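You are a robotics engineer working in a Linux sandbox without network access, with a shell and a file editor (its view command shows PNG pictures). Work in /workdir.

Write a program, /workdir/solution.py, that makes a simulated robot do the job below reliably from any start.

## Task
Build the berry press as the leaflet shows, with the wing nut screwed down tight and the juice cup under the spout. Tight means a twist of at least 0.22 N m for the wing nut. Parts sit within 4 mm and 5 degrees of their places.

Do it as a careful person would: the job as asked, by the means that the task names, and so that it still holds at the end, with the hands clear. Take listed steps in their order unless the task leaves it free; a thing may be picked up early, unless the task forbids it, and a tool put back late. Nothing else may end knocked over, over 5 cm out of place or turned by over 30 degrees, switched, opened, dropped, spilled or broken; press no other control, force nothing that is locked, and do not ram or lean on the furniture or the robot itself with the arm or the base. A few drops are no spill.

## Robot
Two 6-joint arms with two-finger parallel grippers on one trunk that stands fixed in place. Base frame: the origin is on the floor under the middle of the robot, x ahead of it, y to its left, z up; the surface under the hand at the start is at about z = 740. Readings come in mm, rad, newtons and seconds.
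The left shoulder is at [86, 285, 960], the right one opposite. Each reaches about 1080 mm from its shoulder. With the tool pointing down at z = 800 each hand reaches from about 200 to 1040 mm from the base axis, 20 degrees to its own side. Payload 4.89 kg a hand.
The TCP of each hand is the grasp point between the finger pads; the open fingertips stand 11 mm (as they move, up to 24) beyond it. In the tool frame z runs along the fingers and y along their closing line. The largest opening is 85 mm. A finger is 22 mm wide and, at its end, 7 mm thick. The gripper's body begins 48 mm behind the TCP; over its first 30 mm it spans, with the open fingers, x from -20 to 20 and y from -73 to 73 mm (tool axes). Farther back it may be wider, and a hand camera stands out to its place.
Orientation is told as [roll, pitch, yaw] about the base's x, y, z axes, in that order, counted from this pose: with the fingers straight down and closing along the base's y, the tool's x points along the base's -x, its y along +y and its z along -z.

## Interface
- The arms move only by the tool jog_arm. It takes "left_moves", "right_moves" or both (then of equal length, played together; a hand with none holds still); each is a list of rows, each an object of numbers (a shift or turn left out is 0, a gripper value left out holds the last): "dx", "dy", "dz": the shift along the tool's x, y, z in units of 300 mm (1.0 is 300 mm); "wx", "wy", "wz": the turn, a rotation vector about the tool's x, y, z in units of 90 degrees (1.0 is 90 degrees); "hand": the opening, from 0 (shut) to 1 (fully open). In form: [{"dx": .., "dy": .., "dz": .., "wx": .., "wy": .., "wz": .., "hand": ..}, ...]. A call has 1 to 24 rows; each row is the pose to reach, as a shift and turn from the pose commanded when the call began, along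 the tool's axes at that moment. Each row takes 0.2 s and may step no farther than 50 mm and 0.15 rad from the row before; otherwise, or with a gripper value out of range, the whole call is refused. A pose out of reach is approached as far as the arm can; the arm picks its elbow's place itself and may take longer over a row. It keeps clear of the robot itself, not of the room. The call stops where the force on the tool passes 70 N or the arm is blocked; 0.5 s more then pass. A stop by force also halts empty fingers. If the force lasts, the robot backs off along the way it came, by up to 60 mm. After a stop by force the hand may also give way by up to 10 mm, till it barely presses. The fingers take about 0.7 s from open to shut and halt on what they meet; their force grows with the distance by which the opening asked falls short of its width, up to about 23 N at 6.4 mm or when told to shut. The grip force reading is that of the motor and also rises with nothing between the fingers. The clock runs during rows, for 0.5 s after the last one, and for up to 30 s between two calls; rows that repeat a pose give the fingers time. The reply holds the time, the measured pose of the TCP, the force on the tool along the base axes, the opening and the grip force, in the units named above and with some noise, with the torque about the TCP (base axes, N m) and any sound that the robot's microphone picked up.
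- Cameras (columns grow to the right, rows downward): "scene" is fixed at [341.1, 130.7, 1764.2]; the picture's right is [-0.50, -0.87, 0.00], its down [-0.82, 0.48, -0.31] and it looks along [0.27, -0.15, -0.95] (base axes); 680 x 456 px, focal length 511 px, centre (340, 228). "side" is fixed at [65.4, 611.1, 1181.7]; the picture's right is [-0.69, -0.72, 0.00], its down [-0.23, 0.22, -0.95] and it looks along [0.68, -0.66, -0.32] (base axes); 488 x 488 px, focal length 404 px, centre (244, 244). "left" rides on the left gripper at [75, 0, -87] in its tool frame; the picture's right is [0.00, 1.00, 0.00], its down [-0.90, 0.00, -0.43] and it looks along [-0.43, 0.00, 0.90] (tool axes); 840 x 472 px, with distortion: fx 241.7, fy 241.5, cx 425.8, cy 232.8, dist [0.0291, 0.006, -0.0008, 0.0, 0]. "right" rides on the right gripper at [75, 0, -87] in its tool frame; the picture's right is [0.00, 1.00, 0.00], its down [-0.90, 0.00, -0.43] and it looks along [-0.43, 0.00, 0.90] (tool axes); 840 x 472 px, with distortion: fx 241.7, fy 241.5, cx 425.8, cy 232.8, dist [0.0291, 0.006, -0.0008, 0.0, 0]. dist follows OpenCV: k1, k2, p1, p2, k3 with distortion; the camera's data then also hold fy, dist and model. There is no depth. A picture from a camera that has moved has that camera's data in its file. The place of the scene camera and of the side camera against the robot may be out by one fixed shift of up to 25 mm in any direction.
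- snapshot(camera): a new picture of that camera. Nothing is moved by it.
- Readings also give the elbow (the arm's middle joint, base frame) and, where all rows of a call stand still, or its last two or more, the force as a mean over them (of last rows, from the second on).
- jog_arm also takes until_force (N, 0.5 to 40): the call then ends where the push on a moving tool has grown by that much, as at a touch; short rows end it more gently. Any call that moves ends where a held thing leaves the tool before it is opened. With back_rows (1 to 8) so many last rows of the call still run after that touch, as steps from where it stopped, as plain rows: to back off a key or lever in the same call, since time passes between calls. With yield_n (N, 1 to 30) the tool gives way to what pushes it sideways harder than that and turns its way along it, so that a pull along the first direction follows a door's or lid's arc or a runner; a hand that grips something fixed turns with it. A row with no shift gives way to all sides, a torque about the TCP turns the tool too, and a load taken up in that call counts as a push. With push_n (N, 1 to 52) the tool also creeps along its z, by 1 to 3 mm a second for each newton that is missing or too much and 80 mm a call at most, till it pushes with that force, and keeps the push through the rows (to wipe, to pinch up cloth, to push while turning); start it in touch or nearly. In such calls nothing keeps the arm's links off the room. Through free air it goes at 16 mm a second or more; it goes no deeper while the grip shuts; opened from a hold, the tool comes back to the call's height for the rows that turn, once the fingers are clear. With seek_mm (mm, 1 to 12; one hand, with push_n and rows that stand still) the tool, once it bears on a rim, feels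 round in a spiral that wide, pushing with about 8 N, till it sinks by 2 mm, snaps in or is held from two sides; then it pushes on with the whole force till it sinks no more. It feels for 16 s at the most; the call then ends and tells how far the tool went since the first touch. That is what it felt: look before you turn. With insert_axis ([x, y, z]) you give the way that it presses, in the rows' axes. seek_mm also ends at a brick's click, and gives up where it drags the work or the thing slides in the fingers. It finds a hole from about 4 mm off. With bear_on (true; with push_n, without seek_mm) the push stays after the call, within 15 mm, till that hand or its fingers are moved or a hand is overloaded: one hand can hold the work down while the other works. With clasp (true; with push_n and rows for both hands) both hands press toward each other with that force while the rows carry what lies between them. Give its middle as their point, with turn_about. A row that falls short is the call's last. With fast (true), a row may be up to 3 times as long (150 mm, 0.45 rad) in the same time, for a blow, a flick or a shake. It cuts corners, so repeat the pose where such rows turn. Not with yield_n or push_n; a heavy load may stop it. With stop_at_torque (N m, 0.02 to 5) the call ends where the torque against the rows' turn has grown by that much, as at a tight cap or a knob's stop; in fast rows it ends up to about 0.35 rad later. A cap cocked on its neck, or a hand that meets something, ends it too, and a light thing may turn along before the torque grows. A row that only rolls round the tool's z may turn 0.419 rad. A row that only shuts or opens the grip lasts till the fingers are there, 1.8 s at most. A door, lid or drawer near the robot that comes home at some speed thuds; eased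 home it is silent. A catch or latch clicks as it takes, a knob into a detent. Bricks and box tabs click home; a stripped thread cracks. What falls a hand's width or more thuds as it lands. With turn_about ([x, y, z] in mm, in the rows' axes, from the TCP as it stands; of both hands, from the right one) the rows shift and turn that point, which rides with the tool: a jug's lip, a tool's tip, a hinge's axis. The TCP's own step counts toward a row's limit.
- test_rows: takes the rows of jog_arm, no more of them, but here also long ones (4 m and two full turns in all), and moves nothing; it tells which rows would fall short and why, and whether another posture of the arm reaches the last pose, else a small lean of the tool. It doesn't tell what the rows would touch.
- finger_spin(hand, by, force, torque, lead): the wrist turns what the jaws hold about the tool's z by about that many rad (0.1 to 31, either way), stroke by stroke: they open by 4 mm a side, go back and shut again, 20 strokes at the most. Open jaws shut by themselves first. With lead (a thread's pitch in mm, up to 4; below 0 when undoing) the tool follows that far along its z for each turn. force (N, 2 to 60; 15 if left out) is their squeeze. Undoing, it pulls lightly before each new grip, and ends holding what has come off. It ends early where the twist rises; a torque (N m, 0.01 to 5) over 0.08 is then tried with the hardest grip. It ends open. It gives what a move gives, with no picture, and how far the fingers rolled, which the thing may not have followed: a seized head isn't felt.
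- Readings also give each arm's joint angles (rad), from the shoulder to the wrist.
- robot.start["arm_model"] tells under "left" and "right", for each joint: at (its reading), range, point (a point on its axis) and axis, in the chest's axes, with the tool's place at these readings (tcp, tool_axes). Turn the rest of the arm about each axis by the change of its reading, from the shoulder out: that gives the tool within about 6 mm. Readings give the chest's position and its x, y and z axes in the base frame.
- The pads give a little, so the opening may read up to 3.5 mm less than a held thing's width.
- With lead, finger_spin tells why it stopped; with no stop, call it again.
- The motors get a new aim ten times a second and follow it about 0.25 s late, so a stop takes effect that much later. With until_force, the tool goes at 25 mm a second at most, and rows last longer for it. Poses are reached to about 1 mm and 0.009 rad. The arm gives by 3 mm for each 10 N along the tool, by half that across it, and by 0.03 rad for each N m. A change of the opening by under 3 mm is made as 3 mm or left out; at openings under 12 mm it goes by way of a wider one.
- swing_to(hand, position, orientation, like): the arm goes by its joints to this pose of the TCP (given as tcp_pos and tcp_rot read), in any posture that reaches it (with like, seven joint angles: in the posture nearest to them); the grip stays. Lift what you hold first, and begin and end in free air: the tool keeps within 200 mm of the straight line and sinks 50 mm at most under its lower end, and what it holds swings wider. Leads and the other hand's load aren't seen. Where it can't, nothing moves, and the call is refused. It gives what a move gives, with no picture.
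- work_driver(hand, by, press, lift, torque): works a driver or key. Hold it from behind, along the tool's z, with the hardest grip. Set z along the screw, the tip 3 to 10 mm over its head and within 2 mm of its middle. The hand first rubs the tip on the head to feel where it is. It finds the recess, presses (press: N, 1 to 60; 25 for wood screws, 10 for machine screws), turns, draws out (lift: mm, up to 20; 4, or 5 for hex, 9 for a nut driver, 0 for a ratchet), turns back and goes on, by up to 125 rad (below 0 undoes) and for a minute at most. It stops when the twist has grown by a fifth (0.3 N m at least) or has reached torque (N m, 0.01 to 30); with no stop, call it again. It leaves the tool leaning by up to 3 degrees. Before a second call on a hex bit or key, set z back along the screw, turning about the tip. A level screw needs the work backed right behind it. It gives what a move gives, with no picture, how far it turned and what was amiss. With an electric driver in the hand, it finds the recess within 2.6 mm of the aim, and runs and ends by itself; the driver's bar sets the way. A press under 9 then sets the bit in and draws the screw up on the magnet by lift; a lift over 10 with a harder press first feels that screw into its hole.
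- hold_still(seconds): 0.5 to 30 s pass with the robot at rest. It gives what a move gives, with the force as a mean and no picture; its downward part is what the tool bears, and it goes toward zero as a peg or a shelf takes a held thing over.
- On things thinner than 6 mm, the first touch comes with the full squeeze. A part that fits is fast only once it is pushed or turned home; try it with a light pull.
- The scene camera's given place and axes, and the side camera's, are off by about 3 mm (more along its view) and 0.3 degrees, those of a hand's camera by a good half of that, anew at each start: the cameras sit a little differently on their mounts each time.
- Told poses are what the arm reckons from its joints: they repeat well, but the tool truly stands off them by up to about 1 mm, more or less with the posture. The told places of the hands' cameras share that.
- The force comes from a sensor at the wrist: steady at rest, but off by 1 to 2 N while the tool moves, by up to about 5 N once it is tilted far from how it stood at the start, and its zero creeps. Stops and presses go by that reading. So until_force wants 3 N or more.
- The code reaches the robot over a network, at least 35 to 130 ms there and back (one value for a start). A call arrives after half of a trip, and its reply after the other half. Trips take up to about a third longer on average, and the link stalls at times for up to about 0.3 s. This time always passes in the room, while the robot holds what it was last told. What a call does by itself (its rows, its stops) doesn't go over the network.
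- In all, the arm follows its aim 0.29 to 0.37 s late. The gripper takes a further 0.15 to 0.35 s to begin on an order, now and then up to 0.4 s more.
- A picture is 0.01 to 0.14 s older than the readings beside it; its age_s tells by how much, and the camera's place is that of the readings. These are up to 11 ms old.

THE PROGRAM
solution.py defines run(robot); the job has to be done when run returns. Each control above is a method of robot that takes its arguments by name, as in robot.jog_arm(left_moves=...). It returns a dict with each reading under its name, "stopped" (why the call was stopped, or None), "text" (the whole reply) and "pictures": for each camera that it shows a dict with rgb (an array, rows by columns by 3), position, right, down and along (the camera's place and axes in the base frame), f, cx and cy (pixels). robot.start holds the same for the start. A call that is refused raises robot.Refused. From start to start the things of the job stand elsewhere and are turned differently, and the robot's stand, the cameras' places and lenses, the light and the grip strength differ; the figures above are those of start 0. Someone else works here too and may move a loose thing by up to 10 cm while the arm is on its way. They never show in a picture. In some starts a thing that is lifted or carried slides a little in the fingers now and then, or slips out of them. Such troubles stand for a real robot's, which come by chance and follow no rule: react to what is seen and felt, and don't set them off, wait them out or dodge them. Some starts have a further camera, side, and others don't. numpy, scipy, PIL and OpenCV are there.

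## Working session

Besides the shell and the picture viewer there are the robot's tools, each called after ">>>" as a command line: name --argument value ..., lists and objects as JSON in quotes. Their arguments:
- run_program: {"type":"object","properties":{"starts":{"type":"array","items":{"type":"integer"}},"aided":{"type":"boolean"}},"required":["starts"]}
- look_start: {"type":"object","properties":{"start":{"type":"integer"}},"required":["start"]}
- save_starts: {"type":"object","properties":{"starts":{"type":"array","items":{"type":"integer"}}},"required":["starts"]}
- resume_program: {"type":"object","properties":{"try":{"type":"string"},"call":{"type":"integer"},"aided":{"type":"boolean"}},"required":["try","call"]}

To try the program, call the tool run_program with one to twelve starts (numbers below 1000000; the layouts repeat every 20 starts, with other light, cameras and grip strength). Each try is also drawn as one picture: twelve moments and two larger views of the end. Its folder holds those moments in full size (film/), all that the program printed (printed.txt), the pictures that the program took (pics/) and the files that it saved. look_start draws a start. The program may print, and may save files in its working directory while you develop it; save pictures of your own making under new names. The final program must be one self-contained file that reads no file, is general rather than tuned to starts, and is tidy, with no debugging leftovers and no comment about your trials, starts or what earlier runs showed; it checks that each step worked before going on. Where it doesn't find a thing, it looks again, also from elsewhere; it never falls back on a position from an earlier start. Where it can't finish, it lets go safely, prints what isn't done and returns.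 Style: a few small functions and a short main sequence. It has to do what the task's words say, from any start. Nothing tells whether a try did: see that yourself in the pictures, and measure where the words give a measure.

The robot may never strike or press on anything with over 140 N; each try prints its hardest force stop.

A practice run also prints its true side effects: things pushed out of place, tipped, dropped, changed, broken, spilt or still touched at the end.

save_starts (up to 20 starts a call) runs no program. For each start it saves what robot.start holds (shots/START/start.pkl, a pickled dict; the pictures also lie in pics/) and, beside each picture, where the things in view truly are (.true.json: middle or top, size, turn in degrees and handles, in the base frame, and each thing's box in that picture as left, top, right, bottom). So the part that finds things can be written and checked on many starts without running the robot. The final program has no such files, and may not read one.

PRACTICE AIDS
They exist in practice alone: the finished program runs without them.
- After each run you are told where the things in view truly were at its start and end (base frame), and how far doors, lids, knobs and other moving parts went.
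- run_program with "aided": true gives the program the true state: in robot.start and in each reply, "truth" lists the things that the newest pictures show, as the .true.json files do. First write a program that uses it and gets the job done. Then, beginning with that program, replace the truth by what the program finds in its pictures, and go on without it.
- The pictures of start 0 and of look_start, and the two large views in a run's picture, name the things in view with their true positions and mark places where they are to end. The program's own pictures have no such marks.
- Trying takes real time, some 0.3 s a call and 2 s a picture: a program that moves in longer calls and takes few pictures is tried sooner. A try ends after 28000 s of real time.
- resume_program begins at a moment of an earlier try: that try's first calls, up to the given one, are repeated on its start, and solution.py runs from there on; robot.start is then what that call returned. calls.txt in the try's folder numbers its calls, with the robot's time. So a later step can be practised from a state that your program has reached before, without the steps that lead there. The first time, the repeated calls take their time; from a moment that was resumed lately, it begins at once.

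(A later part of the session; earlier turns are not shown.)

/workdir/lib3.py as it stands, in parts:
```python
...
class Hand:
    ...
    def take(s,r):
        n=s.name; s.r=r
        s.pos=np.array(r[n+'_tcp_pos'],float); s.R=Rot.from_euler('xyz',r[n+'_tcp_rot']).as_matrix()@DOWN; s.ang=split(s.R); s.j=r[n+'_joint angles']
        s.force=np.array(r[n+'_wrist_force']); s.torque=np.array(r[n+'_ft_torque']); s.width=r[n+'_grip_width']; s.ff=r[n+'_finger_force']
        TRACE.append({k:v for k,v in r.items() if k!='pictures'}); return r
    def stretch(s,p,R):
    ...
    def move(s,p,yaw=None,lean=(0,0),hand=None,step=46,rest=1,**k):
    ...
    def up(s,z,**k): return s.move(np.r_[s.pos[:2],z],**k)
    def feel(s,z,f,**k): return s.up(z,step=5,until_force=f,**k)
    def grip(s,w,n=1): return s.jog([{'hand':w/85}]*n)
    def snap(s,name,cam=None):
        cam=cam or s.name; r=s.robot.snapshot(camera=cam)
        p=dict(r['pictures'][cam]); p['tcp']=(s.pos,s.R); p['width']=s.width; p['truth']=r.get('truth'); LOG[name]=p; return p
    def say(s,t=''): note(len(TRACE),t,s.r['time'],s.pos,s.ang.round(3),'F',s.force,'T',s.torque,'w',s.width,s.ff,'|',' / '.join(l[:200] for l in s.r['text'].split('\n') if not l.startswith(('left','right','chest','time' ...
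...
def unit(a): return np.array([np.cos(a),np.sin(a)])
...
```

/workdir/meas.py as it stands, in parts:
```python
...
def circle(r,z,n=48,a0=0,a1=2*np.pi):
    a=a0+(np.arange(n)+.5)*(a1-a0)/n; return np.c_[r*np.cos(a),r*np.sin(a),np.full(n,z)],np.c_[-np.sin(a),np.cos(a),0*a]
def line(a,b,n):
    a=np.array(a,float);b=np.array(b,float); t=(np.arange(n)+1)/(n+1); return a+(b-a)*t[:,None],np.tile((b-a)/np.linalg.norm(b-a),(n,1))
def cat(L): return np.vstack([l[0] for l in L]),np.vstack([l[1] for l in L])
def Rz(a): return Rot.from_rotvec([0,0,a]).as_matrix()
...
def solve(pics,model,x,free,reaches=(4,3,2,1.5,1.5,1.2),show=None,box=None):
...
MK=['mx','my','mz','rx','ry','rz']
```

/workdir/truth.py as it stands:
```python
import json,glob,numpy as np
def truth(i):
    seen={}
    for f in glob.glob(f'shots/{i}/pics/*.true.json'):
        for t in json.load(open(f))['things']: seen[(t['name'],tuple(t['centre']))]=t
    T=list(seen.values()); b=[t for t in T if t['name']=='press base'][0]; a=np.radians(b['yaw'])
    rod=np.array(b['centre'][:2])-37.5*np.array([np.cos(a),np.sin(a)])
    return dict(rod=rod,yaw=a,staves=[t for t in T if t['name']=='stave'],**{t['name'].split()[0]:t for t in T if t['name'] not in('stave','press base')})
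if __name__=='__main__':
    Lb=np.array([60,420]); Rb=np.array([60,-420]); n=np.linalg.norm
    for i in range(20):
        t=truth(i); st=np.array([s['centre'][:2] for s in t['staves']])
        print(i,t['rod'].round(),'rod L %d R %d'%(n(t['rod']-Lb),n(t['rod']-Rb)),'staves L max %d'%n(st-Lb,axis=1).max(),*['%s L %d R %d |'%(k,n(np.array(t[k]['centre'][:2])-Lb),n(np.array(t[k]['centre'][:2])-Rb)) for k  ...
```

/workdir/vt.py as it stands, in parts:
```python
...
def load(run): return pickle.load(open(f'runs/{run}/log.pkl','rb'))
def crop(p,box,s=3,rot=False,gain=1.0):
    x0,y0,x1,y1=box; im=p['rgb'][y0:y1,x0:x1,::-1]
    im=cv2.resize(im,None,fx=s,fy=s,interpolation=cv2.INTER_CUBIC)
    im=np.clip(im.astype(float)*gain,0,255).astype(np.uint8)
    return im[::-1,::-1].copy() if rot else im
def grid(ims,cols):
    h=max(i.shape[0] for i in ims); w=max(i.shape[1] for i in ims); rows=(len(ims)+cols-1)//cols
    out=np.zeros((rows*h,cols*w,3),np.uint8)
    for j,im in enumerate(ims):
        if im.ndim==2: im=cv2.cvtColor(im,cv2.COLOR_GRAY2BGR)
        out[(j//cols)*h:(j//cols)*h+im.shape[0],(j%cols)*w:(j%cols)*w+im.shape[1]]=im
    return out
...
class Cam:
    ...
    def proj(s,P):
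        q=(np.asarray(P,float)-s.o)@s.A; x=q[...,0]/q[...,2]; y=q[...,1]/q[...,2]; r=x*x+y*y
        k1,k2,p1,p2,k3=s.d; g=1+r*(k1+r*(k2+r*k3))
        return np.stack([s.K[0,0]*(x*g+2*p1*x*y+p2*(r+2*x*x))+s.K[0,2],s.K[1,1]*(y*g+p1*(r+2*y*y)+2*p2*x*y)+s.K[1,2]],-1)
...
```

>>> resume_program --try "runs/014_start0" --call 263 --aided true

```text
start 0: the program ran to its end; ended at 581 s after 17 calls; force stops 0; side effects: bp nut is still touched; picture: runs/015_start0/film.png
truly, at the start (base frame, mm): press base middle [729.0, 88.0, 858.0], turned -89.0 degrees; stave middle [637.0, 408.0, 807.0], turned -90.0 degrees; stave middle [637.0, 362.0, 807.0], turned -90.0 degrees; stave middle [637.0, 317.0, 807.0], turned -90.0 degrees; stave middle [637.0, 272.0, 807.0], turned -90.0 degrees; stave middle [712.0, 408.0, 807.0], turned -90.0 degrees; stave middle [712.0, 362.0, 807.0], turned -90.0 degrees; stave middle [712.0, 317.0, 807.0], turned -90.0 degrees; stave middle [712.0, 272.0, 807.0], turned -90.0 degrees; stave middle [787.0, 408.0, 807.0], turned -90.0 degrees; stave middle [787.0, 362.0, 807.0], turned -90.0 degrees; stave middle [787.0, 317.0, 807.0], turned -90.0 degrees; stave middle [787.0, 272.0, 807.0], turned -90.0 degrees; hoop middle [784.0, -180.0, 761.0], turned -90.0 degrees; pressing board middle [647.0, -162.0, 769.0], turned -90.0 degrees; spacer block middle [599.0, -284.0, 766.0], turned -165.0 degrees
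truly, at the end (base frame, mm): press base middle [729.0, 88.0, 858.0], turned -89.0 degrees; stave middle [756.0, 174.0, 857.0], turned -120.0 degrees; stave middle [673.0, 125.0, 857.0], turned -179.0 degrees; stave middle [778.0, 98.0, 857.0], turned -29.0 degrees; stave middle [729.0, 71.0, 857.0], turned -89.0 degrees; stave middle [701.0, 173.0, 857.0], turned -59.0 degrees; stave middle [777.0, 154.0, 857.0], turned -150.0 degrees; stave middle [681.0, 97.0, 857.0], turned -149.0 degrees; stave middle [757.0, 77.0, 857.0], turned -59.0 degrees; stave middle [728.0, 181.0, 857.0], turned -89.0 degrees; stave middle [680.0, 153.0, 857.0], turned -29.0 degrees; stave middle [785.0, 126.0, 857.0], turned -180.0 degrees; stave middle [701.0, 77.0, 857.0], turned -119.0 degrees; hoop middle [729.0, 124.0, 906.0], turned -90.0 degrees; pressing board middle [728.0, 125.0, 841.0], turned -90.0 degrees; spacer block middle [728.0, 125.0, 872.0], turned -167.0 degrees
real 78 14:50:12
```

```bash
cd /workdir && cat runs/015_start0/notes.txt | cut -c1-300
```

```text
3 step 563.6 [728.4 125.9 978.3] [-0.279  0.007 -0.002] F [ 2.5 -0.6  0.5] T [-0.01 -0.03  0.1 ] w 24.8 22.7 | 
-89.0 -167.0 -90.0
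4 step 564.7 [728.2 126.  978.3] [-0.3    0.005 -0.001] F [-0.2  0.2  0.1] T [-0.02 -0.04  0.21] w 24.8 22.6 | 
-89.0 -167.0 -90.0
5 step 565.9 [728.2 126.1 978.3] [-0.33   0.005 -0.002] F [-0.8 -0.2  1.3] T [ 0.   -0.08  0.24] w 24.8 22.9 | 
-89.0 -167.0 -90.0
6 step 567.1 [728.2 126.1 978.3] [-0.349  0.005 -0.002] F [-0.9  0.   0.9] T [-0.06 -0.09  0.25] w 24.8 22.5 | 
-89.0 -167.0 -90.0
7 step 568.2 [728.2 126.1 978.3] [-0.374  0.005 -0.002] F [-0.7 -0.3  0.9] T [0.04 0.01 0.24] w 24.8 22.2 | 
-89.0 -167.0 -90.0
8 step 569.4 [728.2 126.1 978.3] [-0.401  0.005 -0.002] F [ 0.1 -0.2  0.4] T [0.   0.06 0.29] w 24.8 22.7 | 
-89.0 -167.0 -90.0
9 step 570.5 [728.2 126.1 978.3] [-0.424  0.004 -0.002] F [0.  0.1 0.4] T [ 0.   -0.06  0.34] w 24.8 22.5 | 
-89.0 -167.0 -90.0
10 step 571.7 [728.1 126.1 978.3] [-0.447  0.003 -0.001] F [0.  0.4 0.2] T [-0.03 -0.03  0.35] w 24.8 22.5 | 
-89.0 -167.0 -90.0
11 step 572.9 [728.1 126.2 978.3] [-0.473  0.003 -0.001] F [-0.1  0.5  0.5] T [ 0.   -0.09  0.38] w 24.8 23.1 | 
-89.0 -167.0 -90.0
12 step 574.0 [728.1 126.2 978.3] [-0.497  0.003 -0.003] F [-0.7 -0.4  0.9] T [ 0.02 -0.07  0.43] w 24.8 23.0 | 
-89.0 -167.0 -90.0
13 step 575.2 [727.9 126.3 978.2] [-0.524  0.002 -0.001] F [0. 0. 0.] T [ 0.04 -0.08  0.34] w 25.2 22.9 | 
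-89.0 -167.0 -90.0
14 step 576.3 [727.9 126.3 978.2] [-0.545  0.001 -0.003] F [-0.4 -0.2  0.3] T [-0.02  0.04  0.31] w 25.2 22.8 | 
-89.0 -167.0 -90.0
15 step 577.5 [727.9 126.4 978.2] [-0.574  0.002 -0.001] F [-0.7 -0.2  0.7] T [ 0.01 -0.05  0.28] w 25.2 22.5 | 
-89.0 -167.0 -90.0
16 step 578.6 [727.9 126.4 978.2] [-0.604  0.002 -0.001] F [-0.7 -0.2  0.4] T [ 0.08 -0.15  0.26] w 25.6 22.8 | 
-89.0 -167.0 -90.0
17 step 579.8 [727.9 126.4 978.2] [-0.625  0.002 -0.001] F [ 0.  -0.1  0.3] T [ 0.05 -0.02  0.27] w 25.6 23.3 | 
-89.0 -167.0 -90.0
18 step 580.9 [727.9 126.4 978.2] [-0.653  0.002 -0.001] F [-0.4  0.1  0.1] T [ 0.06 -0.13  0.24] w 25.6 22.8 | 
-89.0 -167.0 -90.0
```

```bash
cd /workdir && cat > body.py <<'E'
def main(robot):
    L=Hand(robot,'left'); R=Hand(robot,'right')
    c=np.array([728.,125.3]); a=np.radians(-89.3); q=np.array([810.3,-389.7])
    R.grip(85); R.up(1030); R.snap('nut_done')
    def lean(yaw,p): return -p*np.array([-np.sin(yaw),np.cos(yaw)])
    R.move(np.r_[q,1000],yaw=0,lean=lean(0,.25),hand=78); R.up(772,lean=lean(0,.25)); R.snap('cup_pre'); R.grip(0); R.say('grip'); R.up(900,lean=lean(0,.25)); R.snap('cup_held')
    y=1.2; l=lean(y,.25)
    R.move(np.r_[c+190*unit(a),900],yaw=y,lean=l); R.up(779.5,lean=l); R.snap('cup_front'); R.move(np.r_[c+136.5*unit(a),779.5],lean=l,step=10,until_force=4); R.say('in')
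    R.feel(770,3,lean=l); R.say('down'); R.grip(72); R.snap('cup_down'); R.move(np.r_[R.pos[:2]+10*unit(a),830],lean=l); R.move(np.r_[c+170*unit(a),900],lean=l); R.snap('cup_done'); R.snap('side','side')
    R.move([600,-250,1030],yaw=0)
E
cat lib3.py body.py > solution.py
```

```text
(no output)
```

>>> resume_program --try "runs/015_start0" --call 272 --aided true

```text
start 0: the program ran to its end; ended at 608 s after 23 calls; force stops 0; side effects: none; picture: runs/016_start0/film.png
truly, at the start (base frame, mm): press base middle [729.0, 88.0, 858.0], turned -89.0 degrees; stave middle [637.0, 408.0, 807.0], turned -90.0 degrees; stave middle [637.0, 362.0, 807.0], turned -90.0 degrees; stave middle [637.0, 317.0, 807.0], turned -90.0 degrees; stave middle [637.0, 272.0, 807.0], turned -90.0 degrees; stave middle [712.0, 408.0, 807.0], turned -90.0 degrees; stave middle [712.0, 362.0, 807.0], turned -90.0 degrees; stave middle [712.0, 317.0, 807.0], turned -90.0 degrees; stave middle [712.0, 272.0, 807.0], turned -90.0 degrees; stave middle [787.0, 408.0, 807.0], turned -90.0 degrees; stave middle [787.0, 362.0, 807.0], turned -90.0 degrees; stave middle [787.0, 317.0, 807.0], turned -90.0 degrees; stave middle [787.0, 272.0, 807.0], turned -90.0 degrees; hoop middle [784.0, -180.0, 761.0], turned -90.0 degrees; pressing board middle [647.0, -162.0, 769.0], turned -90.0 degrees; spacer block middle [599.0, -284.0, 766.0], turned -165.0 degrees
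truly, at the end (base frame, mm): press base middle [729.0, 88.0, 858.0], turned -89.0 degrees; stave middle [756.0, 174.0, 857.0], turned -120.0 degrees; stave middle [673.0, 125.0, 857.0], turned -179.0 degrees; stave middle [778.0, 98.0, 857.0], turned -29.0 degrees; stave middle [729.0, 71.0, 857.0], turned -89.0 degrees; stave middle [701.0, 173.0, 857.0], turned -59.0 degrees; stave middle [777.0, 154.0, 857.0], turned -150.0 degrees; stave middle [681.0, 97.0, 857.0], turned -149.0 degrees; stave middle [757.0, 77.0, 857.0], turned -59.0 degrees; stave middle [728.0, 181.0, 857.0], turned -89.0 degrees; stave middle [680.0, 153.0, 857.0], turned -29.0 degrees; stave middle [785.0, 126.0, 857.0], turned -180.0 degrees; stave middle [701.0, 77.0, 857.0], turned -119.0 degrees; hoop middle [729.0, 124.0, 906.0], turned -90.0 degrees; pressing board middle [728.0, 125.0, 841.0], turned -90.0 degrees; spacer block middle [728.0, 125.0, 872.0], turned -167.0 degrees
real 68 14:54:45
```

```bash
cd /workdir && cat runs/016_start0/notes.txt | cut -c1-300;  cat > /tmp/a.py <<'E'
import sys; sys.path.insert(0,'/workdir')
from vt import *
l=load('016_start0')
cv2.imwrite('v/a.png',grid([crop(l[k],(280,150,580,420),1.2,True) for k in('nut_done','cup_pre','cup_held','cup_front','cup_down','cup_done')],3))
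E
python3 /tmp/a.py
```

```text
8 grip 585.9 [ 810.8 -389.4  772.3] [-0.002  0.002 -0.251] F [-1.2 -0.5  0.3] T [ 0.06 -0.18  0.04] w 52.4 23.1 | 
13 in 597.6 [729.4 -11.5 779.8] [ 1.195  0.232 -0.088] F [-0.1 -0.3 -1. ] T [ 0.08 -0.07  0.04] w 52.4 22.4 | 
14 STOPPED 598.8 [729.9 -11.6 777.3] [ 1.197  0.233 -0.087] F [-0.1 -0.2  0.2] T [ 0.07 -0.1   0.03] w 52.4 22.9 | stopped in row 3 (right hand): the force on the tool changed by as much as was asked; the commanded pose now lies on the row's line, as far along as the tool got
14 down 598.8 [729.9 -11.6 777.3] [ 1.197  0.233 -0.087] F [-0.1 -0.2  0.2] T [ 0.07 -0.1   0.03] w 52.4 22.9 | stopped in row 3 (right hand): the force on the tool changed by as much as was asked; the commanded pose now lies on the row's line, as far along as the tool got
```

View /workdir/v/a.png

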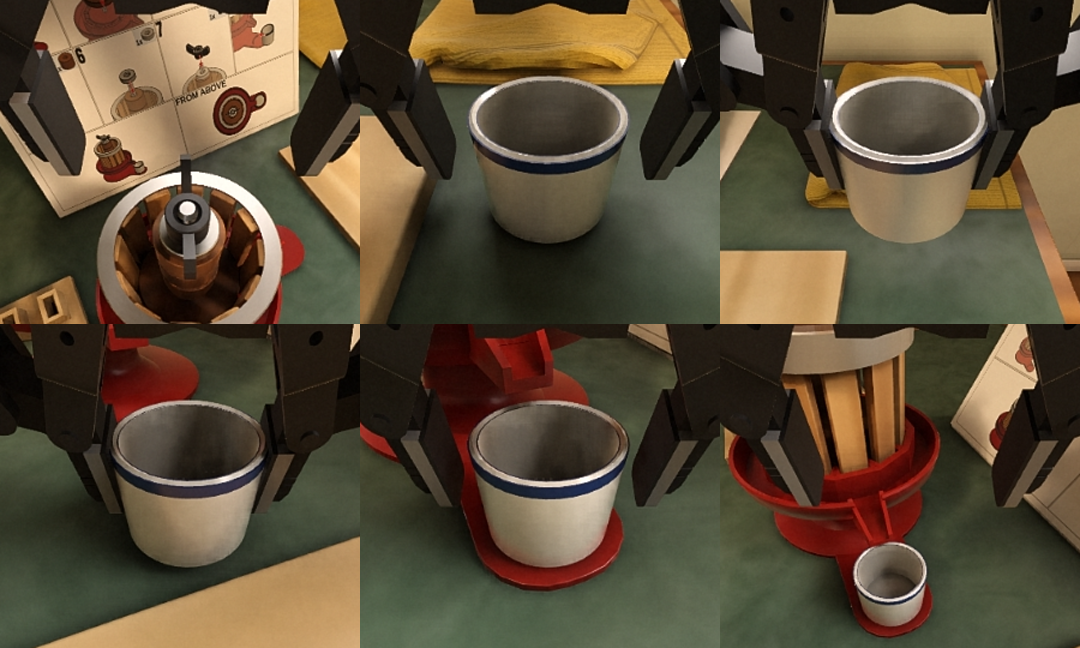

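```bash
cd /workdir && cat > /tmp/a.py <<'E'
import sys; sys.path.insert(0,'/workdir')
from vt import *
from truth import truth
ims=[]
for i in range(20):
    s=pickle.load(open(f'shots/{i}/start.pkl','rb')); C=Cam(s['pictures']['scene'])
    X,Y=np.meshgrid(np.arange(1100,350,-4.),np.arange(650,-600,-4.),indexing='ij')
    uv=C.proj(np.stack([X,Y,np.full_like(X,745)],-1)).astype(np.float32)
    im=cv2.remap(s['pictures']['scene']['rgb'],uv[...,0],uv[...,1],cv2.INTER_LINEAR)[...,::-1].copy()
    px=lambda x,y:(int((650-y)/4),int((1100-x)/4))
    cv2.circle(im,px(60,420),225,(255,255,0),1); cv2.circle(im,px(60,-420),225,(0,255,255),1)
    cv2.putText(im,str(i),(3,15),0,.5,(255,255,255)); ims.append(im)
cv2.imwrite('v/a.png',grid(ims,4))
E
python3 /tmp/a.py
```

```text
(no output)
```

View /workdir/v/a.png

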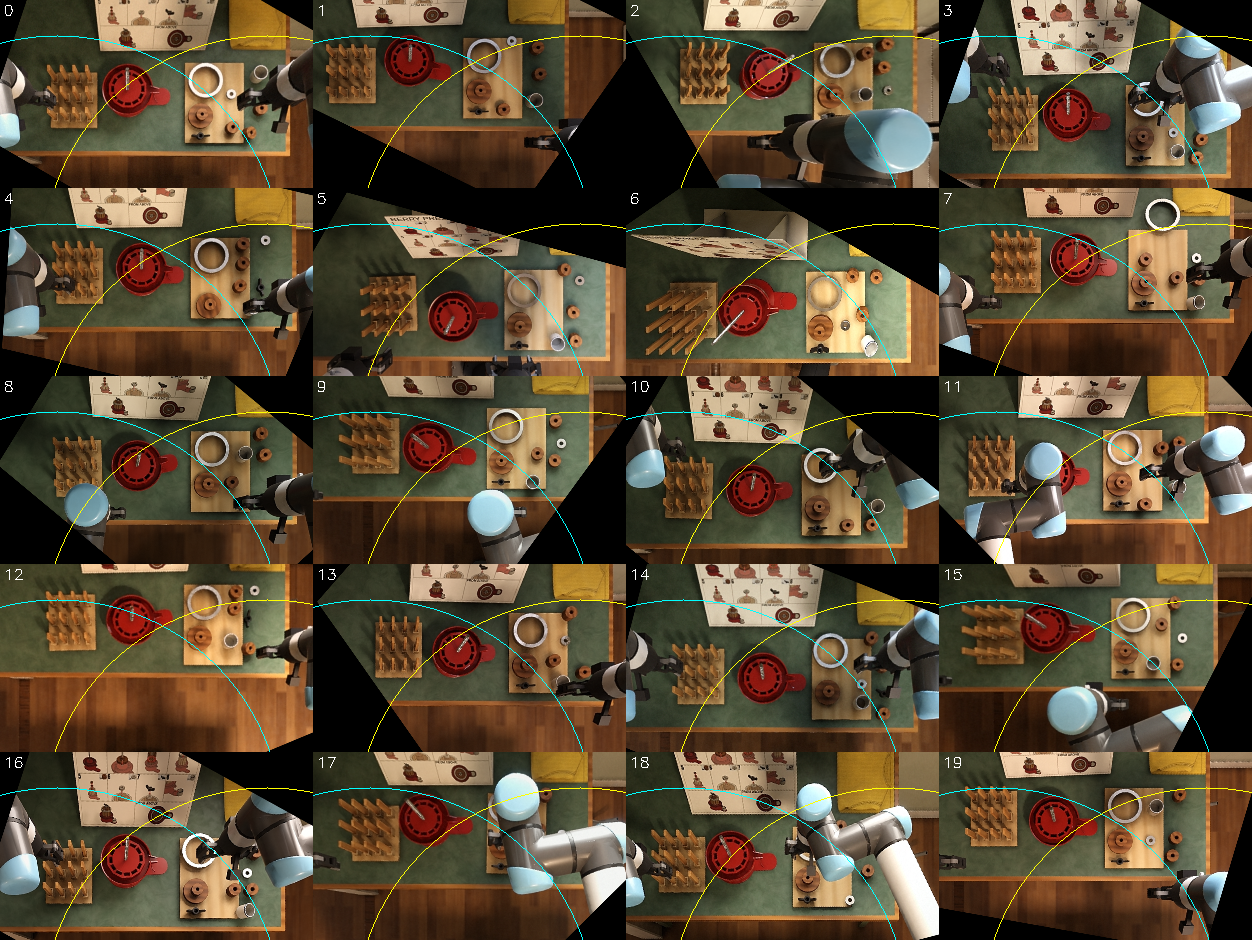

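```bash
cd /workdir && grep -h "" runs/008_start*/notes.txt | cut -c1-330 | grep -v "^SLID" | head; cat > /tmp/a.py <<'E'
import sys; sys.path.insert(0,'/workdir')
from vt import *
l=load('002_start0'); l2=load('008_start9')
cv2.imwrite('v/a.png',grid([crop(l['rack2'],(280,120,580,360),2),crop(l2['rack'],(280,100,580,340),2),crop(load('007_start2')['pre4'],(280,100,580,340),2),crop(load('012_start0')['s1_done'],(480,100,780,340),2)],2))
E
python3 /tmp/a.py
```

```text
MOVED pressing board 64.5 [546.0, -112.0, 769.0] [546.0, -112.0, 769.0] [561.0, -164.0, 769.0] [570.0, -197.0, 769.0] 0
PRESS MOVED [638.34553476  90.49428857] [655.38413223 226.40865188]
MOVED {'name': 'stave', 'centre': [812.0, 323.0, 807.0], 'size': [10.0, 22.0, 110.0], 'yaw': -90.0, 'tilt': 0, 'foot_top_z': [752.0, 862.0]} {'name': 'stave', 'centre': [812.0, 328.0, 807.0], 'size': [10.0, 22.0, 110.0], 'yaw': -90.0, 'tilt': 4, 'foot_top_z': [752.0, 862.0]}
MOVED {'name': 'stave', 'centre': [887.0, 324.0, 807.0], 'size': [10.0, 22.0, 110.0], 'yaw': -90.0, 'tilt': 0, 'foot_top_z': [752.0, 862.0]} {'name': 'stave', 'centre': [887.0, 354.0, 807.0], 'size': [10.0, 22.0, 110.0], 'yaw': -89.0, 'tilt': 4, 'foot_top_z': [752.0, 862.0]}
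PRESS MOVED [828.30873113 182.47715601] [815.86629244 216.03831277]
MOVED hoop 83.9 [685.0, -138.0, 761.0] [685.0, -138.0, 761.0] [685.0, -138.0, 761.0] [669.0, -192.0, 761.0] 0
MOVED pressing board 45.6 [697.0, -161.0, 769.0] [697.0, -161.0, 769.0] [693.0, -191.0, 769.0] [693.0, -191.0, 769.0] 0
LOST pressing board 0 start 73.4 [569.4 -54.5 999.9] now 78.9 [ 646.9 -162.   809.8] path [[647.0, -162.0, 1000.0], [647.0, -162.0, 807.0]] [648.0, -164.0, 769.0] 0 -> [648.0, -164.0, 769.0] -90.0 0
PRESS MOVED [788.57010038 159.22048069] [813.  279.5]
```

View /workdir/v/a.png

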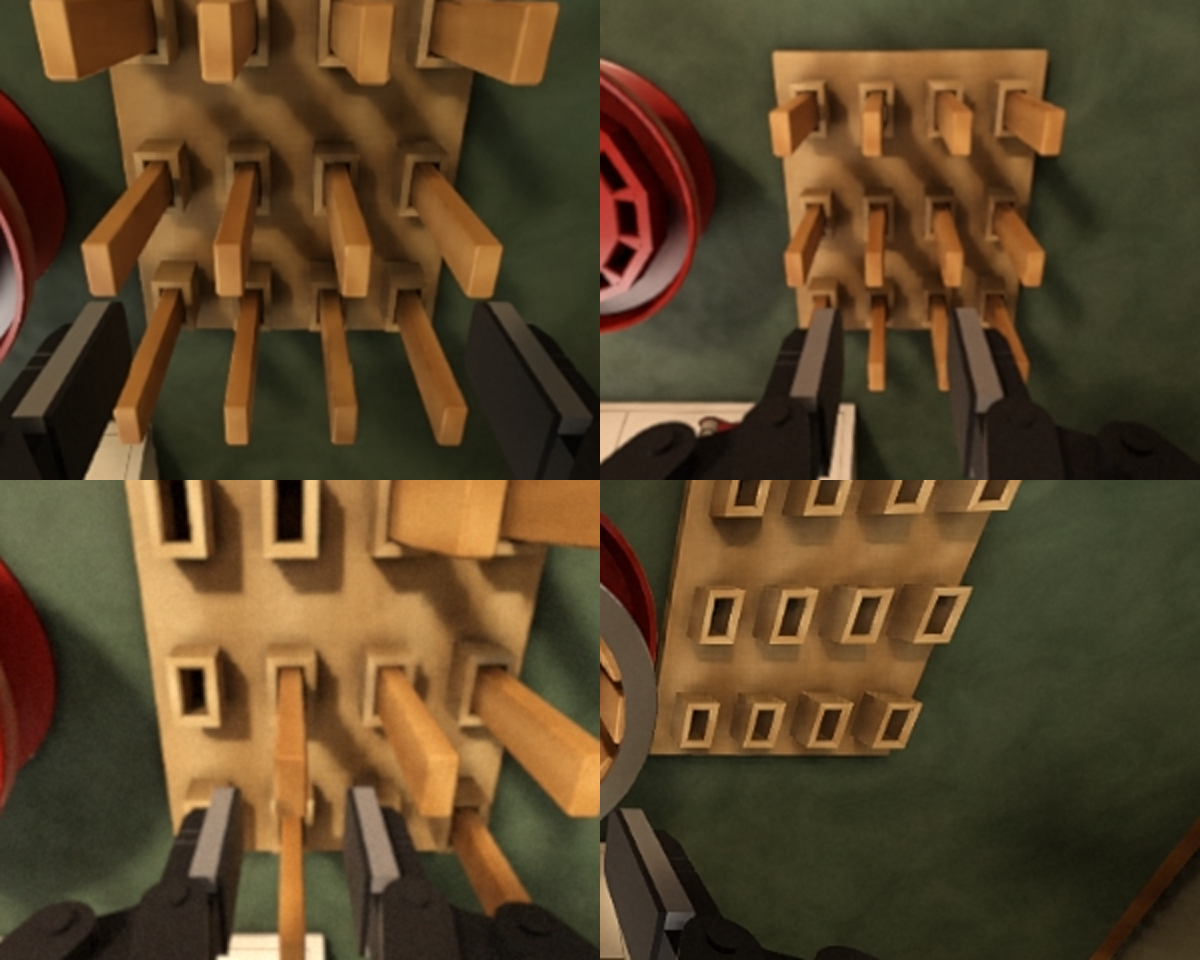

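```bash
cd /workdir && cat > /tmp/a.py <<'E'
import sys; sys.path.insert(0,'/workdir')
from meas import *
l=load('002_start0'); x0=pickle.load(open('left0.pkl','rb')); M={k:x0[k] for k in MK}
def rect(cx,cy,a,b,z,n,m):
    return cat([line([cx-a,cy-b,z],[cx+a,cy-b,z],n),line([cx-a,cy+b,z],[cx+a,cy+b,z],n),line([cx-a,cy-b,z],[cx-a,cy+b,z],m),line([cx+a,cy-b,z],[cx+a,cy+b,z],m)])
def rack(x,cam):
    L=[rect(0,0,x['A'],x['B'],752,30,30)]
    for i in(-1,0,1):
        for j in(-1.5,-.5,.5,1.5):
            L.append(rect(i*x['px'],j*x['py'],x['a'],x['b'],x['zt'],3,2))
            P,T=rect(i*x['px'],j*x['py'],x['sa'],x['sb'],x['zs'],3,3); L.append((P,T))
    P,T=cat(L); R=Rz(x['yaw']); return P@R.T+[x['x'],x['y'],0],T@R.T
x=dict(M,x=712,y=340,yaw=0,A=107,B=90,px=75,py=45,a=11,b=5,zt=860,sa=16,sb=10,zs=775)
x=solve([l['rack1'],l['rack2']],rack,x,['x','y','yaw','A','B'])
x=solve([l['rack1'],l['rack2']],rack,x,['x','y','yaw','A','B','px','py','a','b','zt','sa','sb','zs'],reaches=(2.5,2,1.5,1.2),show='v/a.png',box=2.4)
E
python3 /tmp/a.py
```

```text
x=712.1(0.05) y=340(0.04) yaw=8.042e-05(0.0005) A=108.4(0.1) B=92.36(0.06) | med 0.49 537
x=710.7(0.07) y=340(0.03) yaw=0.001777(0.0004) A=109.8(0.08) B=92.33(0.07) px=73.57(0.08) py=44.56(0.05) a=10.45(0.04) b=4.581(0.04) zt=863.9(0.2) sa=14.31(0.07) sb=11.05(0.08) zs=782.4(0.3) | med 0.33 614
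```

View /workdir/v/a.png

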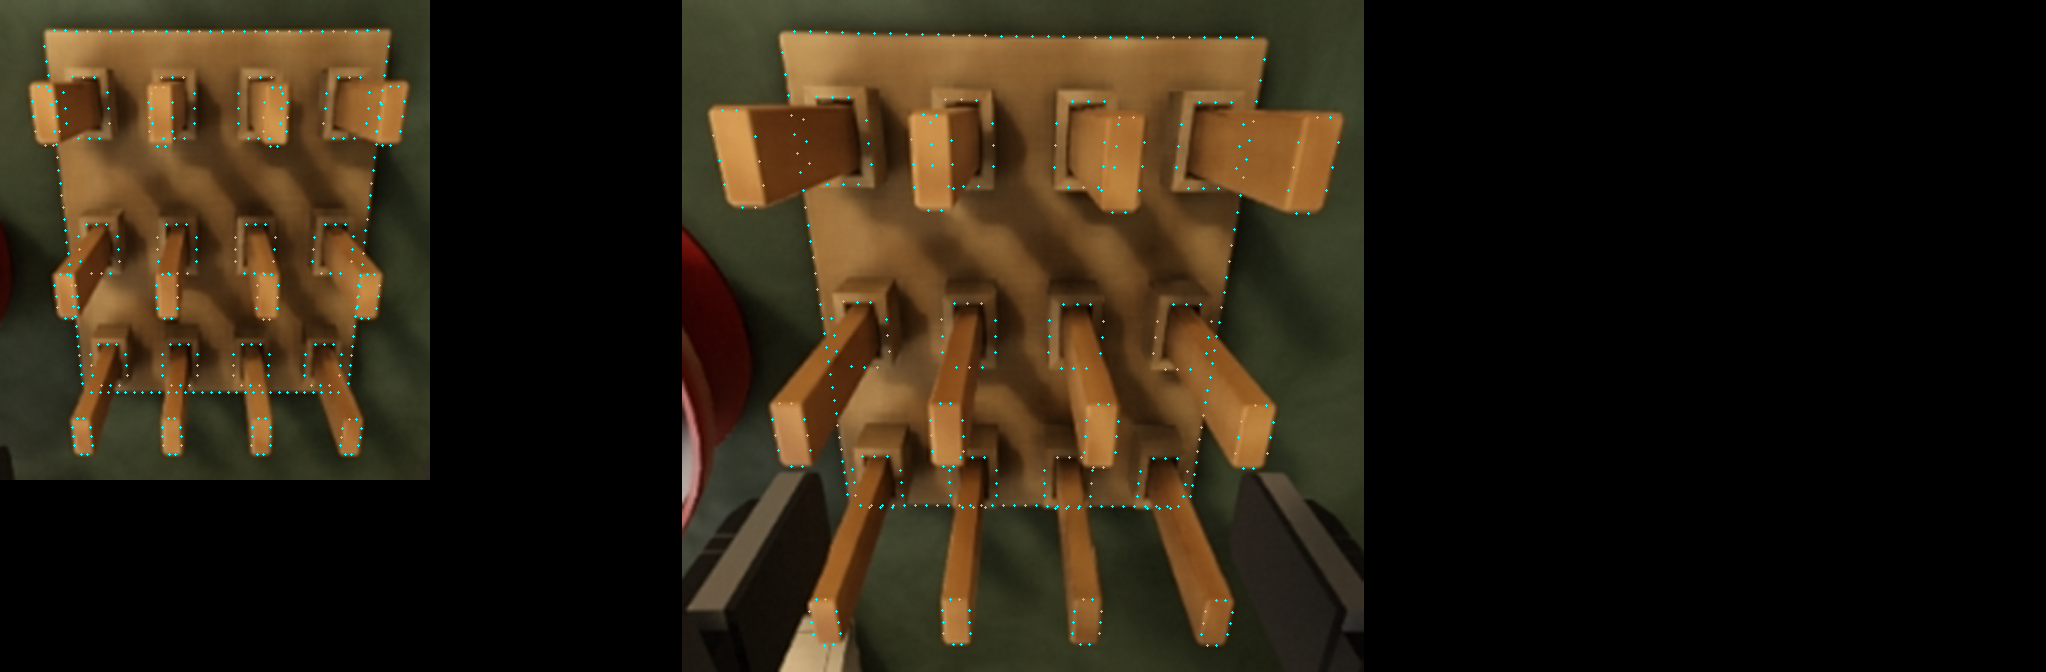

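```bash
cd /workdir && cat > /tmp/a.py <<'E'
import sys; sys.path.insert(0,'/workdir')
from vt import *
def tip(w): return np.sqrt(57.15**2-(w/2-5.2)**2)-32.4
def hulls(w):
    t=tip(w); h=w/2; H=[[(x,y,z) for x in(-38,38) for y in(-38,38) for z in(-75,)]+[(x,y,-48) for x in(-20,20) for y in(-24,24)]]
    for s in(1,-1):
        H.append([(x,s*y,z) for x in(-12,12) for y,z in((h-.5,t+1),(h+8,t+1),(h+15,t-22),(h+15,t-40),(h-.5,t-40))])
        H.append([(x,s*y,z) for x in(-20,20) for y,z in((h,t-38),(h+30,t-44),(h+33,t-55),(45,-68),(6,-60))])
    return H
ims=[]
for run,k in(('002_start0','tray1'),('007_start2','pre4'),('007_start2','hover3'),('012_start0','s1_hover'),('016_start0','cup_down'),('012_start0','n_hover')):
    p=load(run)[k]; C=Cam(p); im=p['rgb'][...,::-1].copy(); pos,R=p.get('tcp',(None,None)) if len(p.get('tcp',()))==2 else (None,None)
    if pos is None: continue
    for H in hulls(p['width']):
        uv=C.proj(np.array(H,float)@R.T+pos); cv2.polylines(im,[cv2.convexHull(np.clip(uv,-3000,3000).astype(np.int32))],True,(255,255,0))
    ims.append((np.sqrt(im[230:,140:710]/255)*255).astype(np.uint8))
cv2.imwrite('v/a.png',grid(ims,2))
E
python3 /tmp/a.py
```

```text
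(no output)
```

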